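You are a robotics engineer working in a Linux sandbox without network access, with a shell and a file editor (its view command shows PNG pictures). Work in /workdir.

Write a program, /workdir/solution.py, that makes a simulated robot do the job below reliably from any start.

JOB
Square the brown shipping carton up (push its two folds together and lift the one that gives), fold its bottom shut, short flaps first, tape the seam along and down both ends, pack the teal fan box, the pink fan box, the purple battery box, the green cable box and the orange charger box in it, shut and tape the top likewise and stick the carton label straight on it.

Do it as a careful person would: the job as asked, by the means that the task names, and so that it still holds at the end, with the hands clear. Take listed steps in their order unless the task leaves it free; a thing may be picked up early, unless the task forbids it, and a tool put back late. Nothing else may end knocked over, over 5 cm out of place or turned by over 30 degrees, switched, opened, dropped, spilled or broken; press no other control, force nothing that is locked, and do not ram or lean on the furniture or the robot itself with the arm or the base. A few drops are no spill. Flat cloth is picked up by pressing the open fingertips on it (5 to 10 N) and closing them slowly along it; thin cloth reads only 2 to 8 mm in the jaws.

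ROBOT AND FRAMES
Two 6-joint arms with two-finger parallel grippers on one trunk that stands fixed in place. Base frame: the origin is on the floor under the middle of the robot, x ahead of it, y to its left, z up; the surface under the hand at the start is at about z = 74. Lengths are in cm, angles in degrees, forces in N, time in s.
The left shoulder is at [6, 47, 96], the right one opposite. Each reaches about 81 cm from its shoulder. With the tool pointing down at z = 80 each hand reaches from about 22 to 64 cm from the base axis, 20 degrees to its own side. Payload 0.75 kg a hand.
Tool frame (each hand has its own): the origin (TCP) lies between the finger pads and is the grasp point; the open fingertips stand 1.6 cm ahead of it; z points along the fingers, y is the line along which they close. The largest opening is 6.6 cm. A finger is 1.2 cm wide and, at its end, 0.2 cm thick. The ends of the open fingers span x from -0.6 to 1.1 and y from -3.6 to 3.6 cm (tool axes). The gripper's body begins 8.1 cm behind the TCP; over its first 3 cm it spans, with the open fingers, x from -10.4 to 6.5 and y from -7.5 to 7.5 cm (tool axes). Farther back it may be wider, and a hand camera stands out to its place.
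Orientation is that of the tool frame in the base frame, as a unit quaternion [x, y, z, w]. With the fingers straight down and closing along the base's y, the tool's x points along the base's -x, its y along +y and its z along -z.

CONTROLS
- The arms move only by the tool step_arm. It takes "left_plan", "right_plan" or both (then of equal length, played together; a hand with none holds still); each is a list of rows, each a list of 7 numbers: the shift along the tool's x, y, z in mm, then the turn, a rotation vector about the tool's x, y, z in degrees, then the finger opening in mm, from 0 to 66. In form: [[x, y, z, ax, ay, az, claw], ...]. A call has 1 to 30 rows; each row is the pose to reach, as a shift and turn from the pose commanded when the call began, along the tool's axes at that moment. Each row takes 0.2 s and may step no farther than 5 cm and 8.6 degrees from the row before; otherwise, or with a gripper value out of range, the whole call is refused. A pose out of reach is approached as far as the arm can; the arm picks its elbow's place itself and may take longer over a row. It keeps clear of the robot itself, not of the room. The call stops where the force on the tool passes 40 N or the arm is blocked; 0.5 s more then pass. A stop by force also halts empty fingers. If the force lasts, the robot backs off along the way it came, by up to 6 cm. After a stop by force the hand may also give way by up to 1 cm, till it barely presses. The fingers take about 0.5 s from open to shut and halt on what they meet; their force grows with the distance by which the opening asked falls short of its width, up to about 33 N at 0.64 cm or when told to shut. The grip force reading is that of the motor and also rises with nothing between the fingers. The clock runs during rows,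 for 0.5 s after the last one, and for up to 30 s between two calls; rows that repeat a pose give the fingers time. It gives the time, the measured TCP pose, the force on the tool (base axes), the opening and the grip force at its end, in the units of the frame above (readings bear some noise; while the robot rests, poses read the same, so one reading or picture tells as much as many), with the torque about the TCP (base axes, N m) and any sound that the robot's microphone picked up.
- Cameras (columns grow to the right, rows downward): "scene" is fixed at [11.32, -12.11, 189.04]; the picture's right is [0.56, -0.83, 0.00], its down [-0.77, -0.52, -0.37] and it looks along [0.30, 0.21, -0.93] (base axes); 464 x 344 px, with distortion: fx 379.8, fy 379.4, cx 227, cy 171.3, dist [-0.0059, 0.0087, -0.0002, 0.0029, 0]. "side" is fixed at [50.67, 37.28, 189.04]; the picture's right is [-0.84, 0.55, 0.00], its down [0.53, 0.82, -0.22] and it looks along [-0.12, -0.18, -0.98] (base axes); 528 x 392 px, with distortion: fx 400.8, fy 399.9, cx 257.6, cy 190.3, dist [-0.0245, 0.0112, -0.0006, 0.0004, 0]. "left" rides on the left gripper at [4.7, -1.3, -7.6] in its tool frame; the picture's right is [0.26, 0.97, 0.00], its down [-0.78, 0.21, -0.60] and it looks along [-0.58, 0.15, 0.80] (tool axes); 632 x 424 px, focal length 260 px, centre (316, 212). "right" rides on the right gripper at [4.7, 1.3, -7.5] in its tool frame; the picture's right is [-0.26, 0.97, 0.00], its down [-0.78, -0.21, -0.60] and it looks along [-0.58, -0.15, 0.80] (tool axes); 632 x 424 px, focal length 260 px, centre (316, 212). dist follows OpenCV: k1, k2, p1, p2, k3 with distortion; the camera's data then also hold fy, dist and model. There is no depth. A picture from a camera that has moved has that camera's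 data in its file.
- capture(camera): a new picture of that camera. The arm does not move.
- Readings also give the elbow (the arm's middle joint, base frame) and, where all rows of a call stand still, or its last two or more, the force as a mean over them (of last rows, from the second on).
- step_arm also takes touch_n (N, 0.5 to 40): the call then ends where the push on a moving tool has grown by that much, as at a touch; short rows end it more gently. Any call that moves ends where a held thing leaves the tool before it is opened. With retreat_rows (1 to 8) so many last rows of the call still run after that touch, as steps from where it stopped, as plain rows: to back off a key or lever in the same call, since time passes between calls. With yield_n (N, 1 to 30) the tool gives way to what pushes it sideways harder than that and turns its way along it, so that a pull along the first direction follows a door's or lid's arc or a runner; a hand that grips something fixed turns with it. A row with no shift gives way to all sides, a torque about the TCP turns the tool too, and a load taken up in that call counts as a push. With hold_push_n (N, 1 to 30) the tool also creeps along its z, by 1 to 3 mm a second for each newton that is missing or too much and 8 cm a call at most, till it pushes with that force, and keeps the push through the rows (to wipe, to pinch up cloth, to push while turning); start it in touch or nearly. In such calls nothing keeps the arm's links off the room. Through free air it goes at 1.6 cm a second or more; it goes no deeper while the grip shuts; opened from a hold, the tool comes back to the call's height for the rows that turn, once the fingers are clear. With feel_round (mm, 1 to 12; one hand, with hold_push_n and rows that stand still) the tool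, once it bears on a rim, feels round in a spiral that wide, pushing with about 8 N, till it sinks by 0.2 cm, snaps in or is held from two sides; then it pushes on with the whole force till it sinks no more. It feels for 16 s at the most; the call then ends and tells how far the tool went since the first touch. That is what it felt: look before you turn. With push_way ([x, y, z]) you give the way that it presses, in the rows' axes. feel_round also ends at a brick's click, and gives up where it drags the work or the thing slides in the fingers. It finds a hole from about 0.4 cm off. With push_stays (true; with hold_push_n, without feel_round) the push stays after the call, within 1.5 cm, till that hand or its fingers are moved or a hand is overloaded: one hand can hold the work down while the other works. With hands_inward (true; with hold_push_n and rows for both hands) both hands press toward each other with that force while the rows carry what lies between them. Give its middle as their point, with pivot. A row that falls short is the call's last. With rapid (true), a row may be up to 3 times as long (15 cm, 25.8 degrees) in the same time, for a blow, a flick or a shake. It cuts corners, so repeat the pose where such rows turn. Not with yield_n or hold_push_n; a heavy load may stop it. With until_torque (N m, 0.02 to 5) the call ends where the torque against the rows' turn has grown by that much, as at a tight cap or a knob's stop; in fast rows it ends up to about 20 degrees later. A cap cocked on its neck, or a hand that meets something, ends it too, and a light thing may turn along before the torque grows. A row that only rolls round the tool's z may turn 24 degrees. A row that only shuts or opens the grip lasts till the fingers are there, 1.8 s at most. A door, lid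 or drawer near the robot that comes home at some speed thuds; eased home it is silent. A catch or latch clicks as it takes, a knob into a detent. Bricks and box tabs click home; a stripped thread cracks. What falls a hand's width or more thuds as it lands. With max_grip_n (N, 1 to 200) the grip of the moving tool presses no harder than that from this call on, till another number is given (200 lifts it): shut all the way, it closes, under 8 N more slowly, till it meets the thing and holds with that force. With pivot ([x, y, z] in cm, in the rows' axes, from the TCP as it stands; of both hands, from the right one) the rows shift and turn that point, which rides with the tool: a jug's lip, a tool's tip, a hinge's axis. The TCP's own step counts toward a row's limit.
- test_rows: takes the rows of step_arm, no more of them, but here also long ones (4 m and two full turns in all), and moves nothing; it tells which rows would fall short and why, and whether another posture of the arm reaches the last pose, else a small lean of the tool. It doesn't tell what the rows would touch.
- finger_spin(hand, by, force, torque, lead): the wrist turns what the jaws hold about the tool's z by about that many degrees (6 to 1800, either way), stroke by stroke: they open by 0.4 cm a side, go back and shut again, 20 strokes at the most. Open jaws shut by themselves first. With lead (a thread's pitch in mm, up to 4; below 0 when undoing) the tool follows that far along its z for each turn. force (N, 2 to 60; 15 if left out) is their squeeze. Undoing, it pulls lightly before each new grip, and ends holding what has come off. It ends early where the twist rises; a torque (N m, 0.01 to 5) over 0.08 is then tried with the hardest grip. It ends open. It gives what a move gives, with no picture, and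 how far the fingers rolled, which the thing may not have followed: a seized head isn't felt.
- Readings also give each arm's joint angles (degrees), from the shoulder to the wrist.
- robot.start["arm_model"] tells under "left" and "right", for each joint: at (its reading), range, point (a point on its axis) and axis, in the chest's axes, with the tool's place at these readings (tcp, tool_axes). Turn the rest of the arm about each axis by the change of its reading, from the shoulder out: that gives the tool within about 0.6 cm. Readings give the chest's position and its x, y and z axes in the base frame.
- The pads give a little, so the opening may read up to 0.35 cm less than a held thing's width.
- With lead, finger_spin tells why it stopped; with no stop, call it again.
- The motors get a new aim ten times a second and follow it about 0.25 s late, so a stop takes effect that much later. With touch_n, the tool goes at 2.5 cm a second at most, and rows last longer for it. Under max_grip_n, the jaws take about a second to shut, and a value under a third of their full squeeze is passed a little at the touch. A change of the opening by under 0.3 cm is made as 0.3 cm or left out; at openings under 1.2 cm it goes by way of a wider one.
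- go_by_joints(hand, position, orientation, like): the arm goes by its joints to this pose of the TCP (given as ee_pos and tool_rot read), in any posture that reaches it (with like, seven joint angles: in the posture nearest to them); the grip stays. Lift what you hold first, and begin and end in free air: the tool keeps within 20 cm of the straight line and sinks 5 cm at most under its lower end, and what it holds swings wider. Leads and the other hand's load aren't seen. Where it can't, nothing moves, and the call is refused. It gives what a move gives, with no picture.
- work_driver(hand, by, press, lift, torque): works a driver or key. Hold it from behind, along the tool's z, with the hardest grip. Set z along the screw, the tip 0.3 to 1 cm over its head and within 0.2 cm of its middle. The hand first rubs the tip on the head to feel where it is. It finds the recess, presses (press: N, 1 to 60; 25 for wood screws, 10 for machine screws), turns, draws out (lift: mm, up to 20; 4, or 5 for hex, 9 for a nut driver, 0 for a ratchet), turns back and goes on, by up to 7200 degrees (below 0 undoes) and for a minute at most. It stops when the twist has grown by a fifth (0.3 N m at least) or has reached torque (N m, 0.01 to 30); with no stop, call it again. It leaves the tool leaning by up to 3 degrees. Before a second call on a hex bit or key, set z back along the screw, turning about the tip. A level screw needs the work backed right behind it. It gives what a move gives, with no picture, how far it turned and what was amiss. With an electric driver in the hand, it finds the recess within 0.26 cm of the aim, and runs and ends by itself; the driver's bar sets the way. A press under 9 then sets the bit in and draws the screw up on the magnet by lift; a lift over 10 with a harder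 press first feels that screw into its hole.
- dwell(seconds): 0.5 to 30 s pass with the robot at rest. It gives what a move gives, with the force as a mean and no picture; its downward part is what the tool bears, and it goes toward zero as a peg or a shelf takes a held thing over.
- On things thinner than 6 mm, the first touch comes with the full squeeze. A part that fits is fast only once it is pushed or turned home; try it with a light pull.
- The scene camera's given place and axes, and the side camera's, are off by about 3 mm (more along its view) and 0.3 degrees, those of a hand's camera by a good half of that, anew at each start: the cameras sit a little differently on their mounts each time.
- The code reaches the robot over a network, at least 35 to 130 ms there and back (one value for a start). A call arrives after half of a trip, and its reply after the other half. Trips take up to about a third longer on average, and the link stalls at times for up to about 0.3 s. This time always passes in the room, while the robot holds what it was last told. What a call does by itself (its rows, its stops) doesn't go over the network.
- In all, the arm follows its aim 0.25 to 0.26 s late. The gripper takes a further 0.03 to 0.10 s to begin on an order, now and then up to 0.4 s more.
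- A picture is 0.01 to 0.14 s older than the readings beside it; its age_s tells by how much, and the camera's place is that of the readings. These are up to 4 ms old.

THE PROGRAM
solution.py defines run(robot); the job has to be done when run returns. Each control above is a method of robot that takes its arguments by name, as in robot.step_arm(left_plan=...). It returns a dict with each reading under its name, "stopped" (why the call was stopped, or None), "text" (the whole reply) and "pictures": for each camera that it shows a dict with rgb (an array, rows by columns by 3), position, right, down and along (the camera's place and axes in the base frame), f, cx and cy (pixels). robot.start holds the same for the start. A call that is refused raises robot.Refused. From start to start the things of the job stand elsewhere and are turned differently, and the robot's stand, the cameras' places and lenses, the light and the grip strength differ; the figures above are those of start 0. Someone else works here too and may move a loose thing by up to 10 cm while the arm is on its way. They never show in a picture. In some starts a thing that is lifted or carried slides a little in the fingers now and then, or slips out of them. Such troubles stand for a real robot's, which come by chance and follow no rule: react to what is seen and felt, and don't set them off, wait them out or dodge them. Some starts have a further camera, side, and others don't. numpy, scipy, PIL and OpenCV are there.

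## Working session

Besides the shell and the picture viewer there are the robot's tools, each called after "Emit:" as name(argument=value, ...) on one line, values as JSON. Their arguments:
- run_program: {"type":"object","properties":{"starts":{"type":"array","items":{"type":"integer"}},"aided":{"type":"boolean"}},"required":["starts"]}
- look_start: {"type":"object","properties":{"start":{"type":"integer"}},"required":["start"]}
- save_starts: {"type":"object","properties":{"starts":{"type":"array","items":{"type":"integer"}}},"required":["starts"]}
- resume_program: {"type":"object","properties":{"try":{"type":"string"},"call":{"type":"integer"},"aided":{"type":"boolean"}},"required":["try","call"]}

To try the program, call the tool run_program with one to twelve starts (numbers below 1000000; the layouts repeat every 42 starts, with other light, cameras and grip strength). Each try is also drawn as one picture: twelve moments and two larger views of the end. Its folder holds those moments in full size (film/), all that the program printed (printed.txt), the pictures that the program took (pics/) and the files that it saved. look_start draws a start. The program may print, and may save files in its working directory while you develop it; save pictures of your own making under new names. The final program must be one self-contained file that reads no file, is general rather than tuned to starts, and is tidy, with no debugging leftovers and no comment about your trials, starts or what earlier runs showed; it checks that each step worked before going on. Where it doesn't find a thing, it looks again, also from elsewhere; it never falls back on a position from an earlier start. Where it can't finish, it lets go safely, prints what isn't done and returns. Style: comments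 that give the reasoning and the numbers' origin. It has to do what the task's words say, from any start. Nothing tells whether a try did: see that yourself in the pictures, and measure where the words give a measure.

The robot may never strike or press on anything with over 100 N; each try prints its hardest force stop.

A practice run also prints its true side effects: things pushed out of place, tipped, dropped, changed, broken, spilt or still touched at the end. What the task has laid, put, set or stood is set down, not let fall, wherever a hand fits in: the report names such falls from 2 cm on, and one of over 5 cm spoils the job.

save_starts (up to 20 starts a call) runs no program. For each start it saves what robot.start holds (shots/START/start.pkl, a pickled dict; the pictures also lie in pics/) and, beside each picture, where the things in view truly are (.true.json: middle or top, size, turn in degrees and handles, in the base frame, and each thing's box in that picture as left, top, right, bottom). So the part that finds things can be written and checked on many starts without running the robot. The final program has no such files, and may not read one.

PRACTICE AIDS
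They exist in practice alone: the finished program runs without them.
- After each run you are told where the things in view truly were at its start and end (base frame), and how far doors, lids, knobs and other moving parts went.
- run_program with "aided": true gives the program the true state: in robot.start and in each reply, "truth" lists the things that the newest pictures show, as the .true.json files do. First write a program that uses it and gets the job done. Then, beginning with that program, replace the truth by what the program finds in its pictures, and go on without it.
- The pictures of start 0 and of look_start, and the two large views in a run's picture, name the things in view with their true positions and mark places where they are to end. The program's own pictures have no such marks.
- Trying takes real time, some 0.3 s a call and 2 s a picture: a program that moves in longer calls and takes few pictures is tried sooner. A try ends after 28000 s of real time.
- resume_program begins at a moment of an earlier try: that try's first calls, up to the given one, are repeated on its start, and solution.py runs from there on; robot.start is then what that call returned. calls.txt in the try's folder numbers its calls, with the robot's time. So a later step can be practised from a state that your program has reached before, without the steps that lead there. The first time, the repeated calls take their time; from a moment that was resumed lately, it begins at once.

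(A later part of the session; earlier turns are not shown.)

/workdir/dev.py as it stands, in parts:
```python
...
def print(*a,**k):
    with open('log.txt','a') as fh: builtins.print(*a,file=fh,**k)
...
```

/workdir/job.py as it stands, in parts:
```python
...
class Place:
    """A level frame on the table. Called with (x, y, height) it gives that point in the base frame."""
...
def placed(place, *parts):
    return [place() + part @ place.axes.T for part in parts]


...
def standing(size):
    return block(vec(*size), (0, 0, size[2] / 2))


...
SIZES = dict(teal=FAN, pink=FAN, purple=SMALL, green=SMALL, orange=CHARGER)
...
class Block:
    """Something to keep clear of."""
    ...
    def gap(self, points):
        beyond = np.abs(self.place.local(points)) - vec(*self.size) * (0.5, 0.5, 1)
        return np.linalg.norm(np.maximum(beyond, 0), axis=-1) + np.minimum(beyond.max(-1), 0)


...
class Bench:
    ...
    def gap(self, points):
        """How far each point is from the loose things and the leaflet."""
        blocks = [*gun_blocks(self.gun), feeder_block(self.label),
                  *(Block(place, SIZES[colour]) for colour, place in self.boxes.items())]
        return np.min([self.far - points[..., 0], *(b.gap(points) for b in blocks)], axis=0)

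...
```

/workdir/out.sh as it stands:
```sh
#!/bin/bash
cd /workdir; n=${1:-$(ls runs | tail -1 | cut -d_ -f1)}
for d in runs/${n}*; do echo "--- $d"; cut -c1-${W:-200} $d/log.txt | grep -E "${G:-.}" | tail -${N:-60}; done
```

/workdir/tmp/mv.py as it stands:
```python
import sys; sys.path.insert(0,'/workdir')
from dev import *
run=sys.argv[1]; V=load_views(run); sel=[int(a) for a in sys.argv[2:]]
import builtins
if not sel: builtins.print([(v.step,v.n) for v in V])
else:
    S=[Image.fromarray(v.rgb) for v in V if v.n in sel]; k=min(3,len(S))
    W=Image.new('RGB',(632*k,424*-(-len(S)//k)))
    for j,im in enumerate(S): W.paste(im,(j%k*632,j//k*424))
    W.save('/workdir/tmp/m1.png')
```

```bash
cd /workdir; W=190 N=70 ./out.sh | sed -E 's/ (bbf|fbf|lbf|rbf)90//g; s/ (bw|lw|rw)[0-9]+//g; s/gun\[[^]]*\]//'; python3 tmp/mv.py 083
```

```text
--- runs/083_start13
approach tape gun Place(x=np.float64(39.009174110021746), y=np.float64(-28.484836025364334), yaw=np.float64(10.920523117639647)) Place(x=np.float64(38.904547163430934), y=np.float64(-28.5460
#123 lay_strip:1217 R p[36.2 -15.6 98.4] e[-0.0 -0.2 -0.1] F[-4 -1 -7] o2.2 | C[25.0 3.8 88.1]-83/90 btf2 95/89 roller[36.8 -14.6 97.6]50 rbf
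#124 lay_strip:1218 R p[33.2 7.6 97.6] e[-0.6 0.1 0.1] F[-4 -4 -7] o2.2 | C[25.0 3.8 88.1]-83/90 btf2 96/90 roller[33.7 8.5 96.8]45
   ! 128 {'heard': 'rip'}
#128 lay_strip:1220 R p[33.8 5.1 94.0] e[0.5 -0.3 0.3] F[3 3 6] o2.2 | C[25.0 3.8 88.1]-83/90 btf2 93/88 roller[34.3 7.7 94.6]40
   ! 129 {'heard': 'rip'}
#129 lay_strip:1221 R p[34.9 -1.5 93.8] e[1.0 -0.9 0.1] F[2 4 4] o2.3 | C[25.0 3.8 88.1]-83/90 btf2 92/87 roller[35.3 1.5 94.6]40
   ! 130 {'heard': 'rip, rip'}
#130 lay_strip:1222 R p[35.6 -12.4 92.1] e[0.8 -2.4 -1.6] F[0 -1 -4] o2.2 | C[25.1 3.8 88.1]-83/90 btf2 92/87 roller[36.6 -12.5 90.2]44
#131 lay_strip:1223 R p[36.5 -12.6 94.3] e[0.8 -1.2 -0.6] F[0 1 -3] o2.2 | C[25.1 3.8 88.1]-83/90 btf2 92/88 roller[37.6 -12.3 92.4]36
   ! 132 {'heard': 'rip'}
#132 lay_strip:1224 R p[35.5 -9.0 93.5] e[0.2 0.0 0.3] F[5 -7 -2] o2.3 | C[25.1 3.8 88.1]-83/90 btf2 94/89 roller[36.5 -9.6 90.7]37
   ! 133 {'heard': 'rip'}
#133 lay_strip:1225 R p[35.4 -9.1 88.2] e[0.2 -0.0 0.3] F[0 -6 0] o2.3 | C[25.1 3.8 88.1]-83/90 btf2 94/88 roller[36.4 -9.5 85.6]37
#134 lay_strip:1226 R p[35.5 -11.1 88.0] e[-0.1 0.6 0.6] F[-3 -6 -3] o2.3 | C[25.1 3.8 88.1]-83/90 btf2 88/87 roller[36.3 -13.0 86.2]71
   ! 135 {'heard': 'snap'}
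#135 lay_strip:1227 R p[37.0 -18.3 87.7] e[0.5 0.1 0.3] F[5 3 -3] o2.3 | C[25.1 3.8 88.1]-83/90 btf2 87/87 roller[37.7 -20.2 85.8]71
#136 lay_strip:1228 R p[36.1 -18.0 87.7] e[-0.4 0.4 0.3] F[-4 -2 -8] o2.3 | C[25.1 3.8 88.1]-83/90 btf2 85/87 roller[36.7 -20.2 86.1]77
== 4 taping: call 148 t=246 cpu=1 carton 34.2 4.5 6 | C[25.0 3.9 88.1]-83/90
== 5 turning: call 175 t=281 cpu=1 carton 37.5 4.0 2 | C[46.6 4.4 88.1]93/90
#176 second_strip:1268 L e[-0.1 -0.2 -0.3] F[-0 -0 2] o6.6 | C[46.6 4.4 88.1]93/90
#177 second_strip:1269 L e[0.3 -0.1 0.4] F[1 -1 22] o6.6 | C[46.6 4.4 88.1]93/90
approach tape gun Place(x=np.float64(38.904547163430934), y=np.float64(-28.546099106092516), yaw=np.float64(10.706041854344761)) Place(x=np.float64(38.58023634997807), y=np.float64(-28.71705
#184 lay_strip:1217 R p[38.0 -16.1 98.7] e[-0.2 -0.0 0.2] F[-4 -1 -8] o2.2 | C[46.6 4.4 88.1]93/90 93/90 roller[38.6 -15.3 97.4]51
#185 lay_strip:1218 R p[36.6 12.4 97.2] e[-0.6 0.4 -0.3] F[-6 -5 -8] o2.2 | C[46.6 4.4 88.1]93/90 94/91 roller[37.0 13.3 96.2]46
   ! 189 {'heard': 'rip'}
#189 lay_strip:1220 R p[36.9 9.5 94.0] e[0.5 -0.4 0.3] F[2 3 4] o2.2 | C[46.6 4.3 88.1]93/90 91/89 roller[37.3 12.2 94.6]40
   ! 190 {'heard': 'rip, rip'}
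#190 lay_strip:1221 R p[37.7 -2.1 93.7] e[0.8 -1.0 0.0] F[2 4 5] o2.3 | C[46.6 4.3 88.1]93/90 90/88 roller[38.3 0.9 94.5]40
   ! 191 {'heard': 'rip, rip'}
#191 lay_strip:1222 R p[37.7 -12.9 92.1] e[0.5 -2.4 -1.6] F[0 0 -6] o2.2 | C[46.6 4.3 88.1]93/90 90/88 roller[38.5 -12.8 90.2]43
#192 lay_strip:1223 R p[38.3 -13.2 94.4] e[0.4 -1.1 -0.5] F[-2 0 -4] o2.2 | C[46.6 4.3 88.1]93/90 91/89 roller[39.1 -12.8 92.4]37
   ! 193 {'heard': 'rip'}
#193 lay_strip:1224 R p[38.0 -9.6 93.8] e[0.3 0.0 0.6] F[-1 -7 -0] o2.3 | C[46.6 4.4 88.2]93/90 91/89 roller[38.8 -10.1 90.8]37
   ! 194 {'heard': 'rip'}
#194 lay_strip:1225 R p[38.0 -9.7 88.3] e[0.3 -0.1 0.4] F[0 -7 0] o2.3 | C[46.6 4.4 88.2]93/90 92/89 roller[38.6 -10.0 85.5]37
#195 lay_strip:1226 R p[37.7 -11.5 88.4] e[-0.2 0.7 1.0] F[-4 -5 -3] o2.3 | C[46.6 4.4 88.1]93/90 91/89 roller[38.4 -13.3 86.2]70
   ! 196 {'heard': 'snap'}
#196 lay_strip:1227 R p[38.6 -19.1 87.8] e[0.3 -0.0 0.4] F[5 2 -3] o2.3 | C[46.6 4.4 88.1]93/90 90/89 roller[39.3 -20.9 85.7]71
#197 lay_strip:1228 R p[37.8 -18.9 87.6] e[-0.4 0.2 0.2] F[-4 -1 -8] o2.3 | C[46.6 4.4 88.1]93/90 91/90 roller[38.7 -20.9 85.7]77
== 6 taping: call 215 t=351 cpu=1 carton 37.5 3.9 2 | C[46.6 4.4 88.1]93/90
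#218 go:1061 L e[0.0 -0.3 0.0] F[1 -1 2] o6.6 R e[0.1 -0.3 -0.2] F[0 -0 3] o6.6 | C[46.6 4.4 88.1]93/90
#221 go:1061 L e[-0.0 -0.1 0.1] F[-2 1 2] o6.6 R e[0.0 -0.1 0.0] F[-3 -1 2] o6.6 | C[46.6 4.4 88.1]93/90
#224 go:1061 L e[-0.3 -0.1 -0.2] F[-3 12 3] o6.6 R e[0.2 0.2 0.1] F[-1 -12 -1] o6.6 | C[46.7 4.4 88.2]94/90
#227 go:1061 L e[-0.2 -0.1 -0.2] F[3 8 -4] o6.6 R e[0.1 0.2 -0.3] F[4 -6 -5] o6.6 | C[46.3 4.4 89.0]93/84
#230 go:1061 L e[0.3 0.3 -0.0] F[-3 12 2] o6.6 R e[0.2 -0.0 -0.0] F[-3 -13 2] o6.5 | C[31.3 3.6 77.7]90/11
#233 go:1061 L e[0.5 0.2 0.6] F[-2 9 6] o6.6 R e[0.6 0.1 0.8] F[-4 -14 10] o6.6 | C[31.6 3.8 75.1]91/11
#236 go:1061 L e[0.2 0.1 -0.1] F[3 0 -3] o6.6 R e[0.1 0.2 -0.2] F[2 1 -4] o6.6 | C[31.4 3.7 74.2]90/0
#239 go:1061 L e[-0.3 0.1 -0.1] F[1 -0 -1] o6.6 R e[-0.0 -0.1 -0.1] F[-0 1 -3] o6.6 | C[31.4 3.7 74.2]90/0
== 7 laying over: call 240 t=374 cpu=0 carton 35.0 4.0 0 | C[31.4 3.7 74.2]90/0
[(4, 115), (4, 115), (4, 116), (4, 118), (4, 146), (4, 146), (4, 147), (4, 148), (5, 155), (5, 155), (5, 156), (5, 157), (5, 164), (5, 164), (5, 165), (5, 166), (5, 173), (5, 173), (5, 174), (5, 175), (6, 179), (6, 207), (6, 207), (6, 208), (6, 209), (6, 211), (6, 214)]
```

```bash
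cd /workdir; python3 tmp/mv.py 083 209 211 214; python3 - <<'E'
from PIL import Image
a=Image.open('tmp/m1.png'); b=Image.open('runs/083_start13/peek0.png')
W=Image.new('RGB',(1896,424+720)); W.paste(a,(0,0)); W.paste(b,(0,424)); W.save('tmp/m1.png')
E
```

```text
(no output)
```

View /workdir/tmp/m1.png

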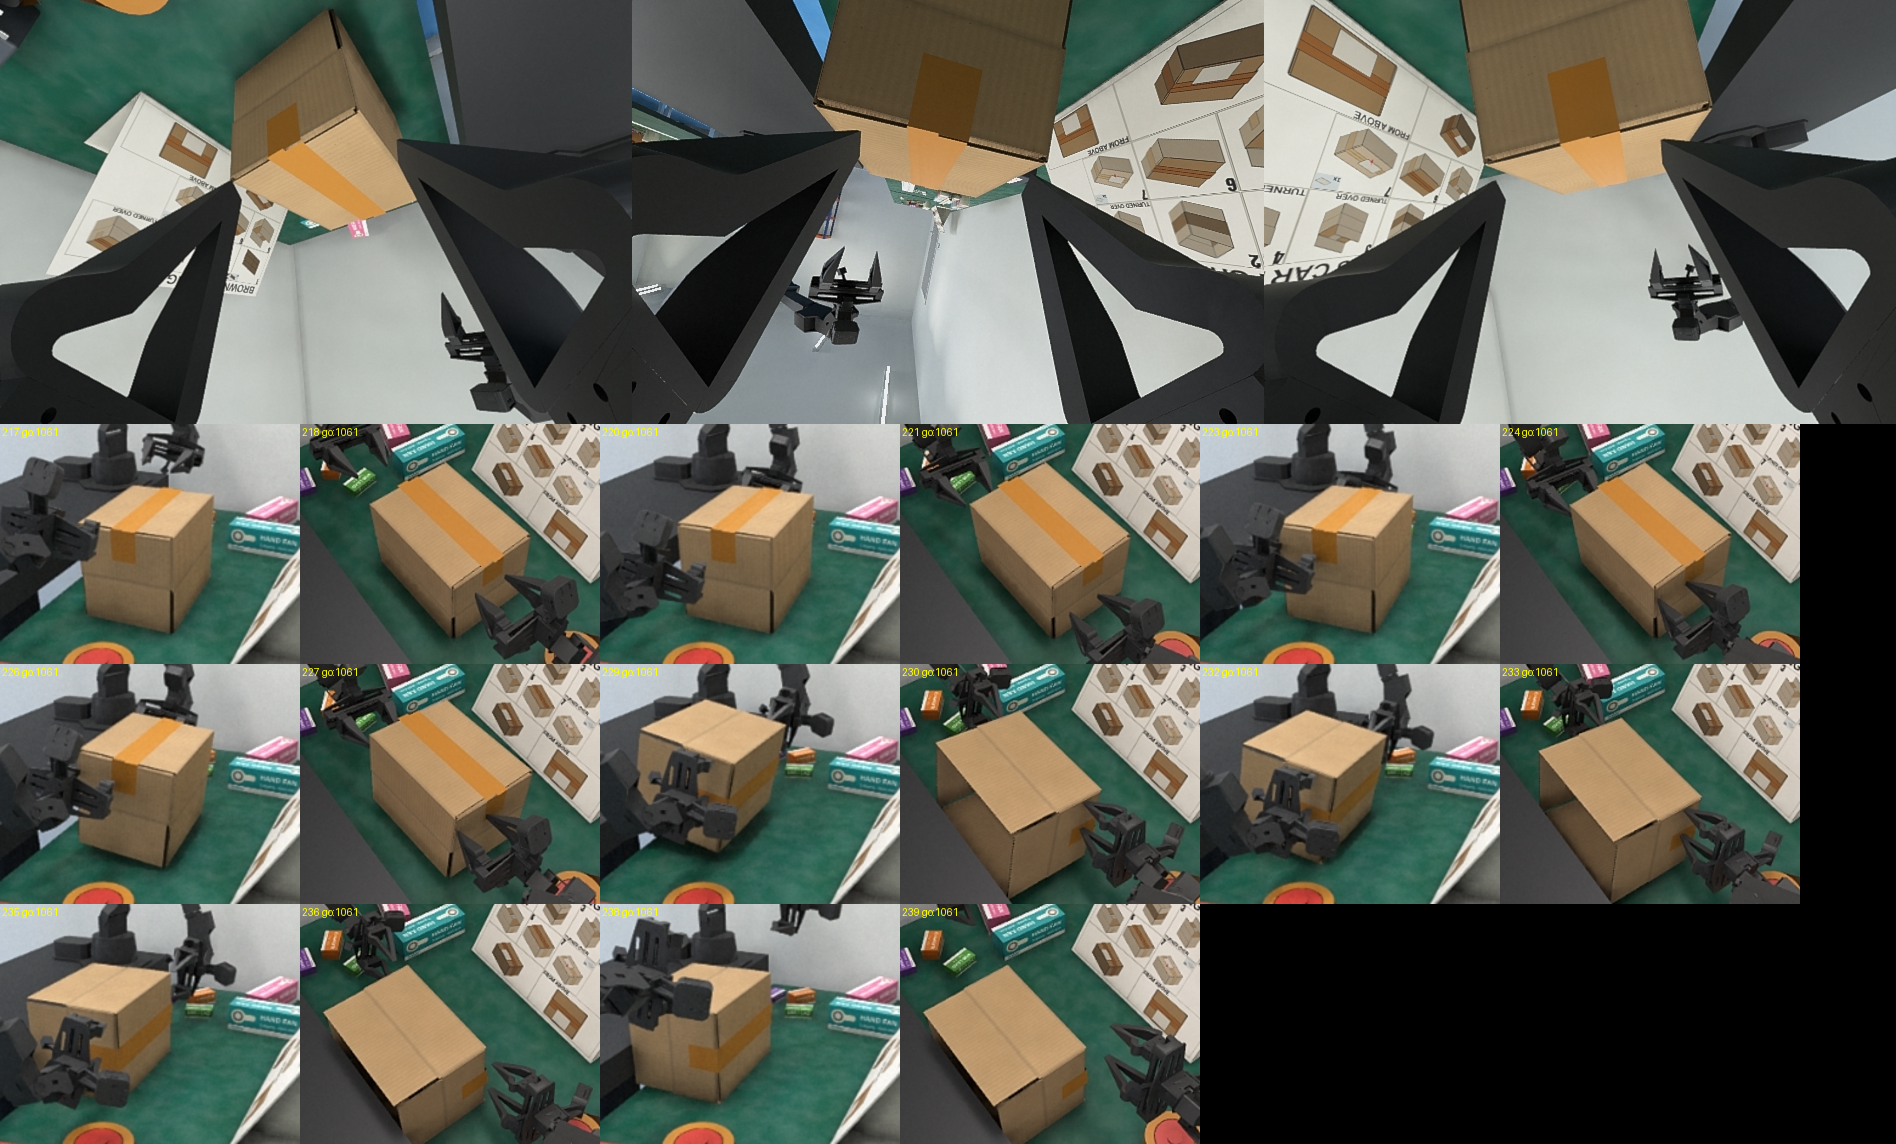

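```bash
cd /workdir; cat hand.py | head -40; cat tmp/room.py; python3 - <<'E'
import pickle,sys
sys.path.insert(0,'/workdir')
from job import *
L=pickle.load(open('tmp/layouts.pkl','rb'))
print(L[0])
import itertools
gaps=[]
for s,l in L.items():
    B={c:Place(*p[:3]) if not isinstance(p,Place) else p for c,p in l['boxes'].items()}
    g=min((Block(B[a],SIZES[a]).gap(placed(B[b],standing(SIZES[b]))[0]*(1,1,0)+(0,0,75)).min(),a,b) for a,b in itertools.permutations(B,2))
    gaps.append((s,round(float(g[0]),1),g[1][:2],g[2][:2]))
print(gaps)
for c in SIZES: 
    P=np.array([l['boxes'][c][:2] for l in L.values() if c in l['boxes']]); print(c,P.min(0),P.max(0),np.hypot(P[:,0]-6,P[:,1]-47).min().round(),np.hypot(P[:,0]-6,P[:,1]-47).max().round())
E
```

```text
from lib import *
def box(x,y,z,n=4): return np.array([[a,b,c] for a in np.linspace(*x,n) for b in np.linspace(*y,n) for c in np.linspace(*z,n)])
def parts(h,op=0):
    f=[]
    for s in (1,-1):
        for z,x0,x1,t in ((1.8,-0.5,0.9,0.2),(0,-0.9,1.3,0.8),(-2,-1.5,1.8,1.6),(-4,-2.1,2.3,2.4),(-6,-2.5,2.9,2.5),(-8,-1.8,1.8,2.5)):
            f+=[[x,s*(op/2+y),z] for x in (x0,x1) for y in (0,t)]
    cy=1.3*SIDE[h]
    return {'finger':np.array(f),'rail':box((-1.8,1.8),(-7.5,7.5),(-10.6,-8.1),6),'cam':box((4.2,6.5),(cy-1,cy+1),(-9.6,-7.4)),
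      'big':box((-10.4,-5.5),(-2.6,2.6),(-13.5,-9.5)),'motor':box((-2.3,2.3),(-2.5,2.5),(-20,-10.6))}
import pickle,sys
sys.path.insert(0,'/workdir')
import job
from job import *
L=pickle.load(open('/workdir/tmp/layouts.pkl','rb'))
class Stop(Exception): pass
for s in range(42):
    o=L[s]; J=Job.__new__(Job); J.carton=o['flat']; J.gun=o['gun']; J.label=o['label']; J.near=o['edge']; J.far=o['leaf']
    if s==4: J.gun=J.gun
    J.boxes={c:o[c] for c in BOXES if o[c]}; J.both=Arm('left'),Arm('right')
    def mv(*a,**k): raise Stop
    J.move=mv; out=[]
    job.print=lambda _,p,l:out.append(f'{p.x:.0f},{p.y:.0f},{p.yaw:.0f} lack {l:.1f}')
    if not(J.gun and J.label and J.carton): print(s,'missing'); continue
    try: J.make_room(); m=''
    except Stop: m='moved'
    c=J.carton; print(s,f'{c.x:.0f},{c.y:.0f},{c.yaw:.0f} ->',*out,m,end=' | ' if s%3<2 else '\n')
{'flat': Place(x=np.float64(40.279094756497564), y=np.float64(8.703394677762656), yaw=np.float64(-2.8015664864071823)), 'gun': Place(x=np.float64(39.063826347649), y=np.float64(-21.9996734852687), yaw=np.float64(2.5835293093069254)), 'label': Place(x=np.float64(45.56847615796041), y=np.float64(-39.561110482809895), yaw=np.float64(21.892792043040515)), 'teal': Place(x=np.float64(38.87213834845795), y=np.float64(38.25901946681818), yaw=np.float64(-6.873702990747319)), 'pink': Place(x=np.float64(47.876580911411075), y=np.float64(48.76033081417021), yaw=np.float64(-5.7368621128681525)), 'purple': Place(x=np.float64(23.381219233072745), y=np.float64(54.971360785632925), yaw=np.float64(78.7971862995374)), 'green': Place(x=np.float64(45.346309997267554), y=np.float64(59.44892368631735), yaw=np.float64(5.792068183456536)), 'orange': Place(x=np.float64(31.105093443341605), y=np.float64(58.83149312318295), yaw=np.float64(-81.66999811841183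)), 'edge': np.float64(17.0), 'leaf': np.float64(60.0)}Traceback (most recent call last):
  File "<stdin>", line 9, in <module>
KeyError: 'boxes'
```

```bash
cd /workdir; wc -l src/*.py; cat src/1_arms.py
```

```text
  337 src/1_arms.py
  268 src/2_eyes.py
  109 src/3_things.py
  132 src/4_bench.py
  226 src/5_carton.py
   73 src/6_flaps.py
  125 src/7_tape.py
   23 src/9_run.py
 1293 total
"""Squares, tapes, packs, shuts and labels the shipping carton.

Lengths are in cm, angles in degrees, forces in N, all in the base frame unless said otherwise.
"""
import itertools
from dataclasses import dataclass, field, replace

import cv2
import numpy as np
from scipy.optimize import minimize
from scipy.spatial.transform import Rotation


class Trouble(Exception):
    """A step that cannot be finished."""


# ---------------------------------------------------------------------------------------------
# Geometry
# ---------------------------------------------------------------------------------------------

X, Y, Z = np.eye(3)
TABLE = 74.0


def vec(*values):
    return np.array(values, float)


def unit(v):
    return v / np.linalg.norm(v)


def turned(rotvec):
    """The rotation matrix of a rotation vector in degrees."""
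    return cv2.Rodrigues(np.radians(np.asarray(rotvec, float)))[0]


def rot(axis, degrees):
    return turned(axis * degrees)


def rotvec(matrix):
    return Rotation.from_matrix(matrix).as_rotvec(degrees=True)


def sin(degrees):
    return np.sin(np.radians(degrees))


def cos(degrees):
    return np.cos(np.radians(degrees))


def wrap(degrees, period=360):
    return (degrees + period / 2) % period - period / 2


def heading(v):
    return np.degrees(np.arctan2(v[1], v[0]))


@dataclass(frozen=True)
class Place:
    """A level frame on the table. Called with (x, y, height) it gives that point in the base frame."""
    x: float
    y: float
    yaw: float = 0.0

    @property
    def axes(self):
        return rot(Z, self.yaw)

    def __call__(self, x=0.0, y=0.0, z=0.0):
        return vec(self.x, self.y, TABLE) + self.axes @ vec(x, y, z)

    def local(self, points):
        return (points - self()) @ self.axes

    def moved(self, x=0.0, y=0.0, yaw=0.0):
        return Place(*self(x, y)[:2], self.yaw + yaw)

    def toward(self, other, share):
        return Place(*(a + (b - a) * share for a, b in zip(vars(self).values(), vars(other).values())))

    def distance(self, other):
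        return np.hypot(self.x - other.x, self.y - other.y)


# ---------------------------------------------------------------------------------------------
# The arms
# ---------------------------------------------------------------------------------------------

# Links and joint ranges as robot.start["arm_model"] gives them. Its third joint never moves.
UPPER_ARM, UPPER_ARM_LEAN, FOREARM, HAND = 30.594, 11.31, 30.0, 20.0
JOINT_RANGE = np.array([[-175, 175], [-104, 70], [2, 178], [-175, 175], [-105, 126], [-175, 175]])
LEVEL = np.column_stack([-Z, Y, X])  # the tool pointing ahead, its small camera underneath

# The joints are springs with friction: N m per radian, from how far they give under a known push,
# and the degrees by which each stays behind its aim.
STIFFNESS = vec(77, 265, 260, 44, 96, 10)
FRICTION_LAG = vec(0.17, 0.55, 0.27, 0.12, 0.2, 0.22)

TCP = vec(0, 0, 0)
TIP = vec(0, 0, 1.7)  # the fingertips, in the tool's axes
OPEN = 6.6


def pointing(azimuth, dip, roll=0):
    """Tool axes: pointing to that azimuth and so far below level. At roll 0 the fingers close level."""
    return rot(Z, azimuth) @ rot(Y, dip) @ LEVEL @ rot(Z, roll)


DOWN = pointing(0, 90)


@dataclass(frozen=True)
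class Way:
    """A station on a hand's path: the point `at` of the tool stands at `point` and pushes with `push`."""
    point: np.ndarray
    axes: np.ndarray
    claw: float = None
    push: np.ndarray = field(default_factory=lambda: np.zeros(3))
    at: np.ndarray = field(default_factory=TIP.copy)

    @property
    def tcp(self):
        return self.point - self.axes @ self.at

    def shifted(self, by, **changes):
        return replace(self, point=self.point + by, **changes)

    def backed(self, by, **changes):
        return self.shifted(-by * self.axes[:, 2], **changes)

    def toward(self, other, share):
        """On the straight way to the other station, turning about that one's tool point."""
        start = self.tcp + self.axes @ other.at
        return replace(other, point=start + (other.point - start) * share,
                       axes=self.axes @ turned(rotvec(self.axes.T @ other.axes) * share),
                       push=self.push + (other.push - self.push) * share)


class Arm:
    """One arm. Its poses are true ones: the readings with the joints' offsets put right."""

    def __init__(self, name):
        self.name = name
        self.side = 1 if name == "left" else -1  # the sign of y on this arm's side
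        self.shoulder = vec(6, 47 * self.side, 96)
        self.offset = np.zeros(6)  # true minus read joint angles
        self.mount = np.zeros(6)   # shift and turn of the camera on the hand
        self.sag = np.zeros(6)     # where the joints come to rest in free air, less their aim
        self.sense = np.zeros(6)   # the way each joint last turned
        self.load = None           # weight and centre (tool axes) of a heavy thing in the hand

    def read(self, reply):
        self.angles = np.delete(reply[self.name + "_joint angles"], 2)
        self.reading = (vec(*reply[self.name + "_ee_pos"]),
                        Rotation.from_quat(reply[self.name + "_tool_rot"]).as_matrix())
        self.opening = reply[self.name + "_opening"]
        self.force = vec(*reply[self.name + "_ft_force"])

    def restart(self, claw):
        """Goes on from where the arm stands, as the robot does after a stop."""
        self.sent = self.reading
        self.command = self.angles.astype(float)
        self.aim = self.wanted = self.angles + self.offset
        self.sense = np.zeros(6)
        self.way = replace(self.here(), claw=claw)

    def here(self, at=TIP):
        tcp, axes = self.forward(self.angles + self.offset)
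        return Way(tcp + axes @ at, axes, at=at)

    def chain(self, q):
        """Each joint's axis and a point on it, and the tool's axes."""
        m = -self.side
        base = rot(Z, m * q[0])
        elbow = self.shoulder + base @ rot(Y, q[1] + UPPER_ARM_LEAN) @ Z * UPPER_ARM
        fore = base @ rot(Y, q[1] + q[2] - 90)
        wrist = elbow + fore @ X * FOREARM
        rolled = fore @ rot(X, m * q[3])
        tool = rolled @ rot(Y, q[4]) @ rot(X, m * q[5]) @ LEVEL
        axes = np.array([m * Z, base @ Y, base @ Y, m * fore @ X, rolled @ Y, m * tool @ Z])
        return axes, np.array([self.shoulder, self.shoulder, elbow, wrist, wrist, wrist]), tool

    def forward(self, q):
        _, points, tool = self.chain(q)
        return points[-1] + tool @ Z * HAND, tool

    def solve(self, way, spare=1.0):
        """Joint angles with the wrist bent downward, as it starts; None if under `spare` is left."""
        m = -self.side
        wrist = way.tcp - way.axes @ Z * HAND - self.shoulder
        out, span = np.hypot(*wrist[:2]), np.linalg.norm(wrist)
        if not 8 < span < UPPER_ARM + FOREARM - 0.2 * spare:
            return None
        rise = np.degrees(np.arctan2(wrist[2], out)
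                          + np.arccos((UPPER_ARM ** 2 + span ** 2 - FOREARM ** 2) / (2 * UPPER_ARM * span)))
        slope = np.degrees(np.arctan2(wrist[2] - UPPER_ARM * sin(rise), out - UPPER_ARM * cos(rise)))
        w = (rot(Z, heading(wrist)) @ rot(Y, -slope)).T @ way.axes @ LEVEL.T
        shoulder = 90 - rise - UPPER_ARM_LEAN
        q = vec(m * heading(wrist), shoulder, 90 - shoulder - slope, m * heading((-w[2, 0], w[1, 0])),
                np.degrees(np.arccos(np.clip(w[0, 0], -1, 1))), m * heading((w[0, 2], w[0, 1])))
        inside = (q > JOINT_RANGE[:, 0] + 4 * spare) & (q < JOINT_RANGE[:, 1] - 4 * spare)
        return q if inside.all() else None

    def joints(self, way):
        q = self.solve(way)
        if q is None:
            raise Trouble(f"the {self.name} hand does not reach {np.round(way.point)}")
        return q

    def give(self, q, way):
        """The degrees by which the joints must be aimed beyond q for the push and the load."""
        axes, points, tool = self.chain(q)
        tcp = points[-1] + tool @ Z * HAND
        forces = [(way.push, way.at)] + ([(self.load[0] * Z, self.load[1])] if self.load else [])
        torque = sum((np.cross(tcp + tool @ at - points, f) * axes).sum(1) / 100 for f, at in forces)
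        return np.degrees(torque / STIFFNESS)

    def command_for(self, q, way):
        """The joint angles to ask for, so that the joints truly get to q."""
        wanted = q + self.give(q, way) - self.sag
        change = wanted - self.wanted
        self.sense = np.where(np.abs(change) > 0.02, np.sign(change), self.sense)
        self.aim, self.way, self.wanted = q, way, wanted
        return wanted + FRICTION_LAG * self.sense - self.offset


class Arms:
    """Moves both arms along stations, in rows that step_arm takes."""

    ROW_SHIFT, ROW_TURN, ROWS = 4.8, 8.3, 30  # a little under the limits of step_arm

    def __init__(self, robot):
        self.robot = robot
        self.left, self.right = self.both = Arm("left"), Arm("right")
        self.heard = []
        self.take(robot.start)
        for arm in self.both:
            arm.restart(min(arm.opening, OPEN))

    def take(self, reply):
        self.stopped = reply["stopped"]
        self.heard += [str(value) for key, value in reply.items() if "heard" in key]
        for arm in self.both:
            arm.read(reply)

    def zero(self):
        """Rows count from a commanded pose that no reading shows; go_by_joints sets it outright."""
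        for arm in self.both:
            position, axes = arm.reading
            self.take(self.robot.go_by_joints(
                hand=arm.name, position=position.tolist(),
                orientation=Rotation.from_matrix(axes).as_quat().tolist()))
            arm.restart(arm.way.claw)
            arm.sent = position, axes

    def move(self, paths, step=3.0, turn=7.0, hold=0, swing=False, touching=False, **options):
        """Takes each arm of `paths` through its stations, at `step` cm and `turn` degrees a row.

        With `swing` the joints turn evenly instead of the tool going straight. Unless a hand pushes
        or is `touching`, what it falls short at the end is made good in the moves that follow.
        """
        paths = {arm: path if isinstance(path, list) else [path] for arm, path in paths.items()}
        commands = {arm: [] for arm in paths}
        for leg in range(max(map(len, paths.values()))):
            ends, count = {}, 1
            for arm, path in paths.items():
                end = path[min(leg, len(path) - 1)]
                end = replace(end, claw=arm.way.claw) if end.claw is None else end
                ends[arm] = arm.way, arm.aim, end, arm.joints(end)
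                count = max(count, np.linalg.norm(end.point - arm.way.toward(end, 0).point) / step,
                            np.linalg.norm(rotvec(arm.way.axes.T @ end.axes)) / turn,
                            np.linalg.norm(end.push - arm.way.push) / 4,
                            np.abs(ends[arm][3] - arm.aim).max() / 14)
            count = int(np.ceil(count - 1e-6))
            for arm, (start, q_start, end, q_end) in ends.items():
                for share in np.arange(1, count + 1) / count:
                    way = start.toward(end, share)
                    q = q_start + (q_end - q_start) * share if swing else arm.joints(way)
                    commands[arm].append((arm.command_for(q, way), way.claw))
        self.play({arm: rows + rows[-1:] * hold for arm, rows in commands.items()}, **options)
        for arm in paths:
            if not (self.stopped or touching or arm.way.push.any()):
                arm.sag += 0.8 * np.clip(arm.angles + arm.offset - arm.aim, -1.5, 1.5)
        if self.stopped and "touch_n" not in options:
            raise Trouble(f"the arm was stopped: {self.stopped}")

    def play(self, commands, **options):
        """Sends rows of joint angles and openings, split where a row would be too long."""
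        rows = {arm: [] for arm in commands}
        for row in zip(*commands.values()):
            for count in itertools.count(1):
                parts = {arm: [arm.forward(arm.command + (q - arm.command) * k / count)
                               for k in range(1, count + 1)] for arm, (q, _) in zip(commands, row)}
                if count > 30 or all(self.short([(rows[arm] or [arm.sent])[-1]] + poses)
                                     for arm, poses in parts.items()):
                    break
            for arm, (q, claw) in zip(commands, row):
                rows[arm] += [(*pose, claw) for pose in parts[arm]]
                arm.command = q
        for first in range(0, len(rows[arm]), self.ROWS):
            plans = {}
            for arm in commands:
                origin, axes = arm.sent
                chunk = rows[arm][first:first + self.ROWS]
                plans[arm.name + "_plan"] = [
                    np.r_[(p - origin) @ axes * 10, rotvec(axes.T @ r), claw * 10].tolist() for p, r, claw in chunk]
                arm.sent = chunk[-1][:2]
            self.take(self.robot.step_arm(**plans, **options))
            if self.stopped:
                for arm in commands:
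                    arm.restart(arm.way.claw)
                return

    def short(self, poses):
        return all(np.linalg.norm(b[0] - a[0]) < self.ROW_SHIFT
                   and np.linalg.norm(rotvec(a[1].T @ b[1])) < self.ROW_TURN for a, b in zip(poses, poses[1:]))

    def settle(self, *arms, within=0.25):
        """Repeats the last station until the hands truly stand there."""
        for _ in range(3):
            if all(np.linalg.norm(arm.here(arm.way.at).point - arm.way.point) < within for arm in arms):
                return
            self.move({arm: arm.way for arm in arms})

    def wait(self, seconds):
        self.take(self.robot.dwell(seconds=seconds))

    def grip(self, claw, *arms, **options):
        """Opens or shuts the fingers; such a row lasts until they are there."""
        for arm in arms:
            arm.way = replace(arm.way, claw=claw)
        self.take(self.robot.step_arm(**{arm.name + "_plan": [[0] * 6 + [claw * 10]] for arm in arms}, **options))
```

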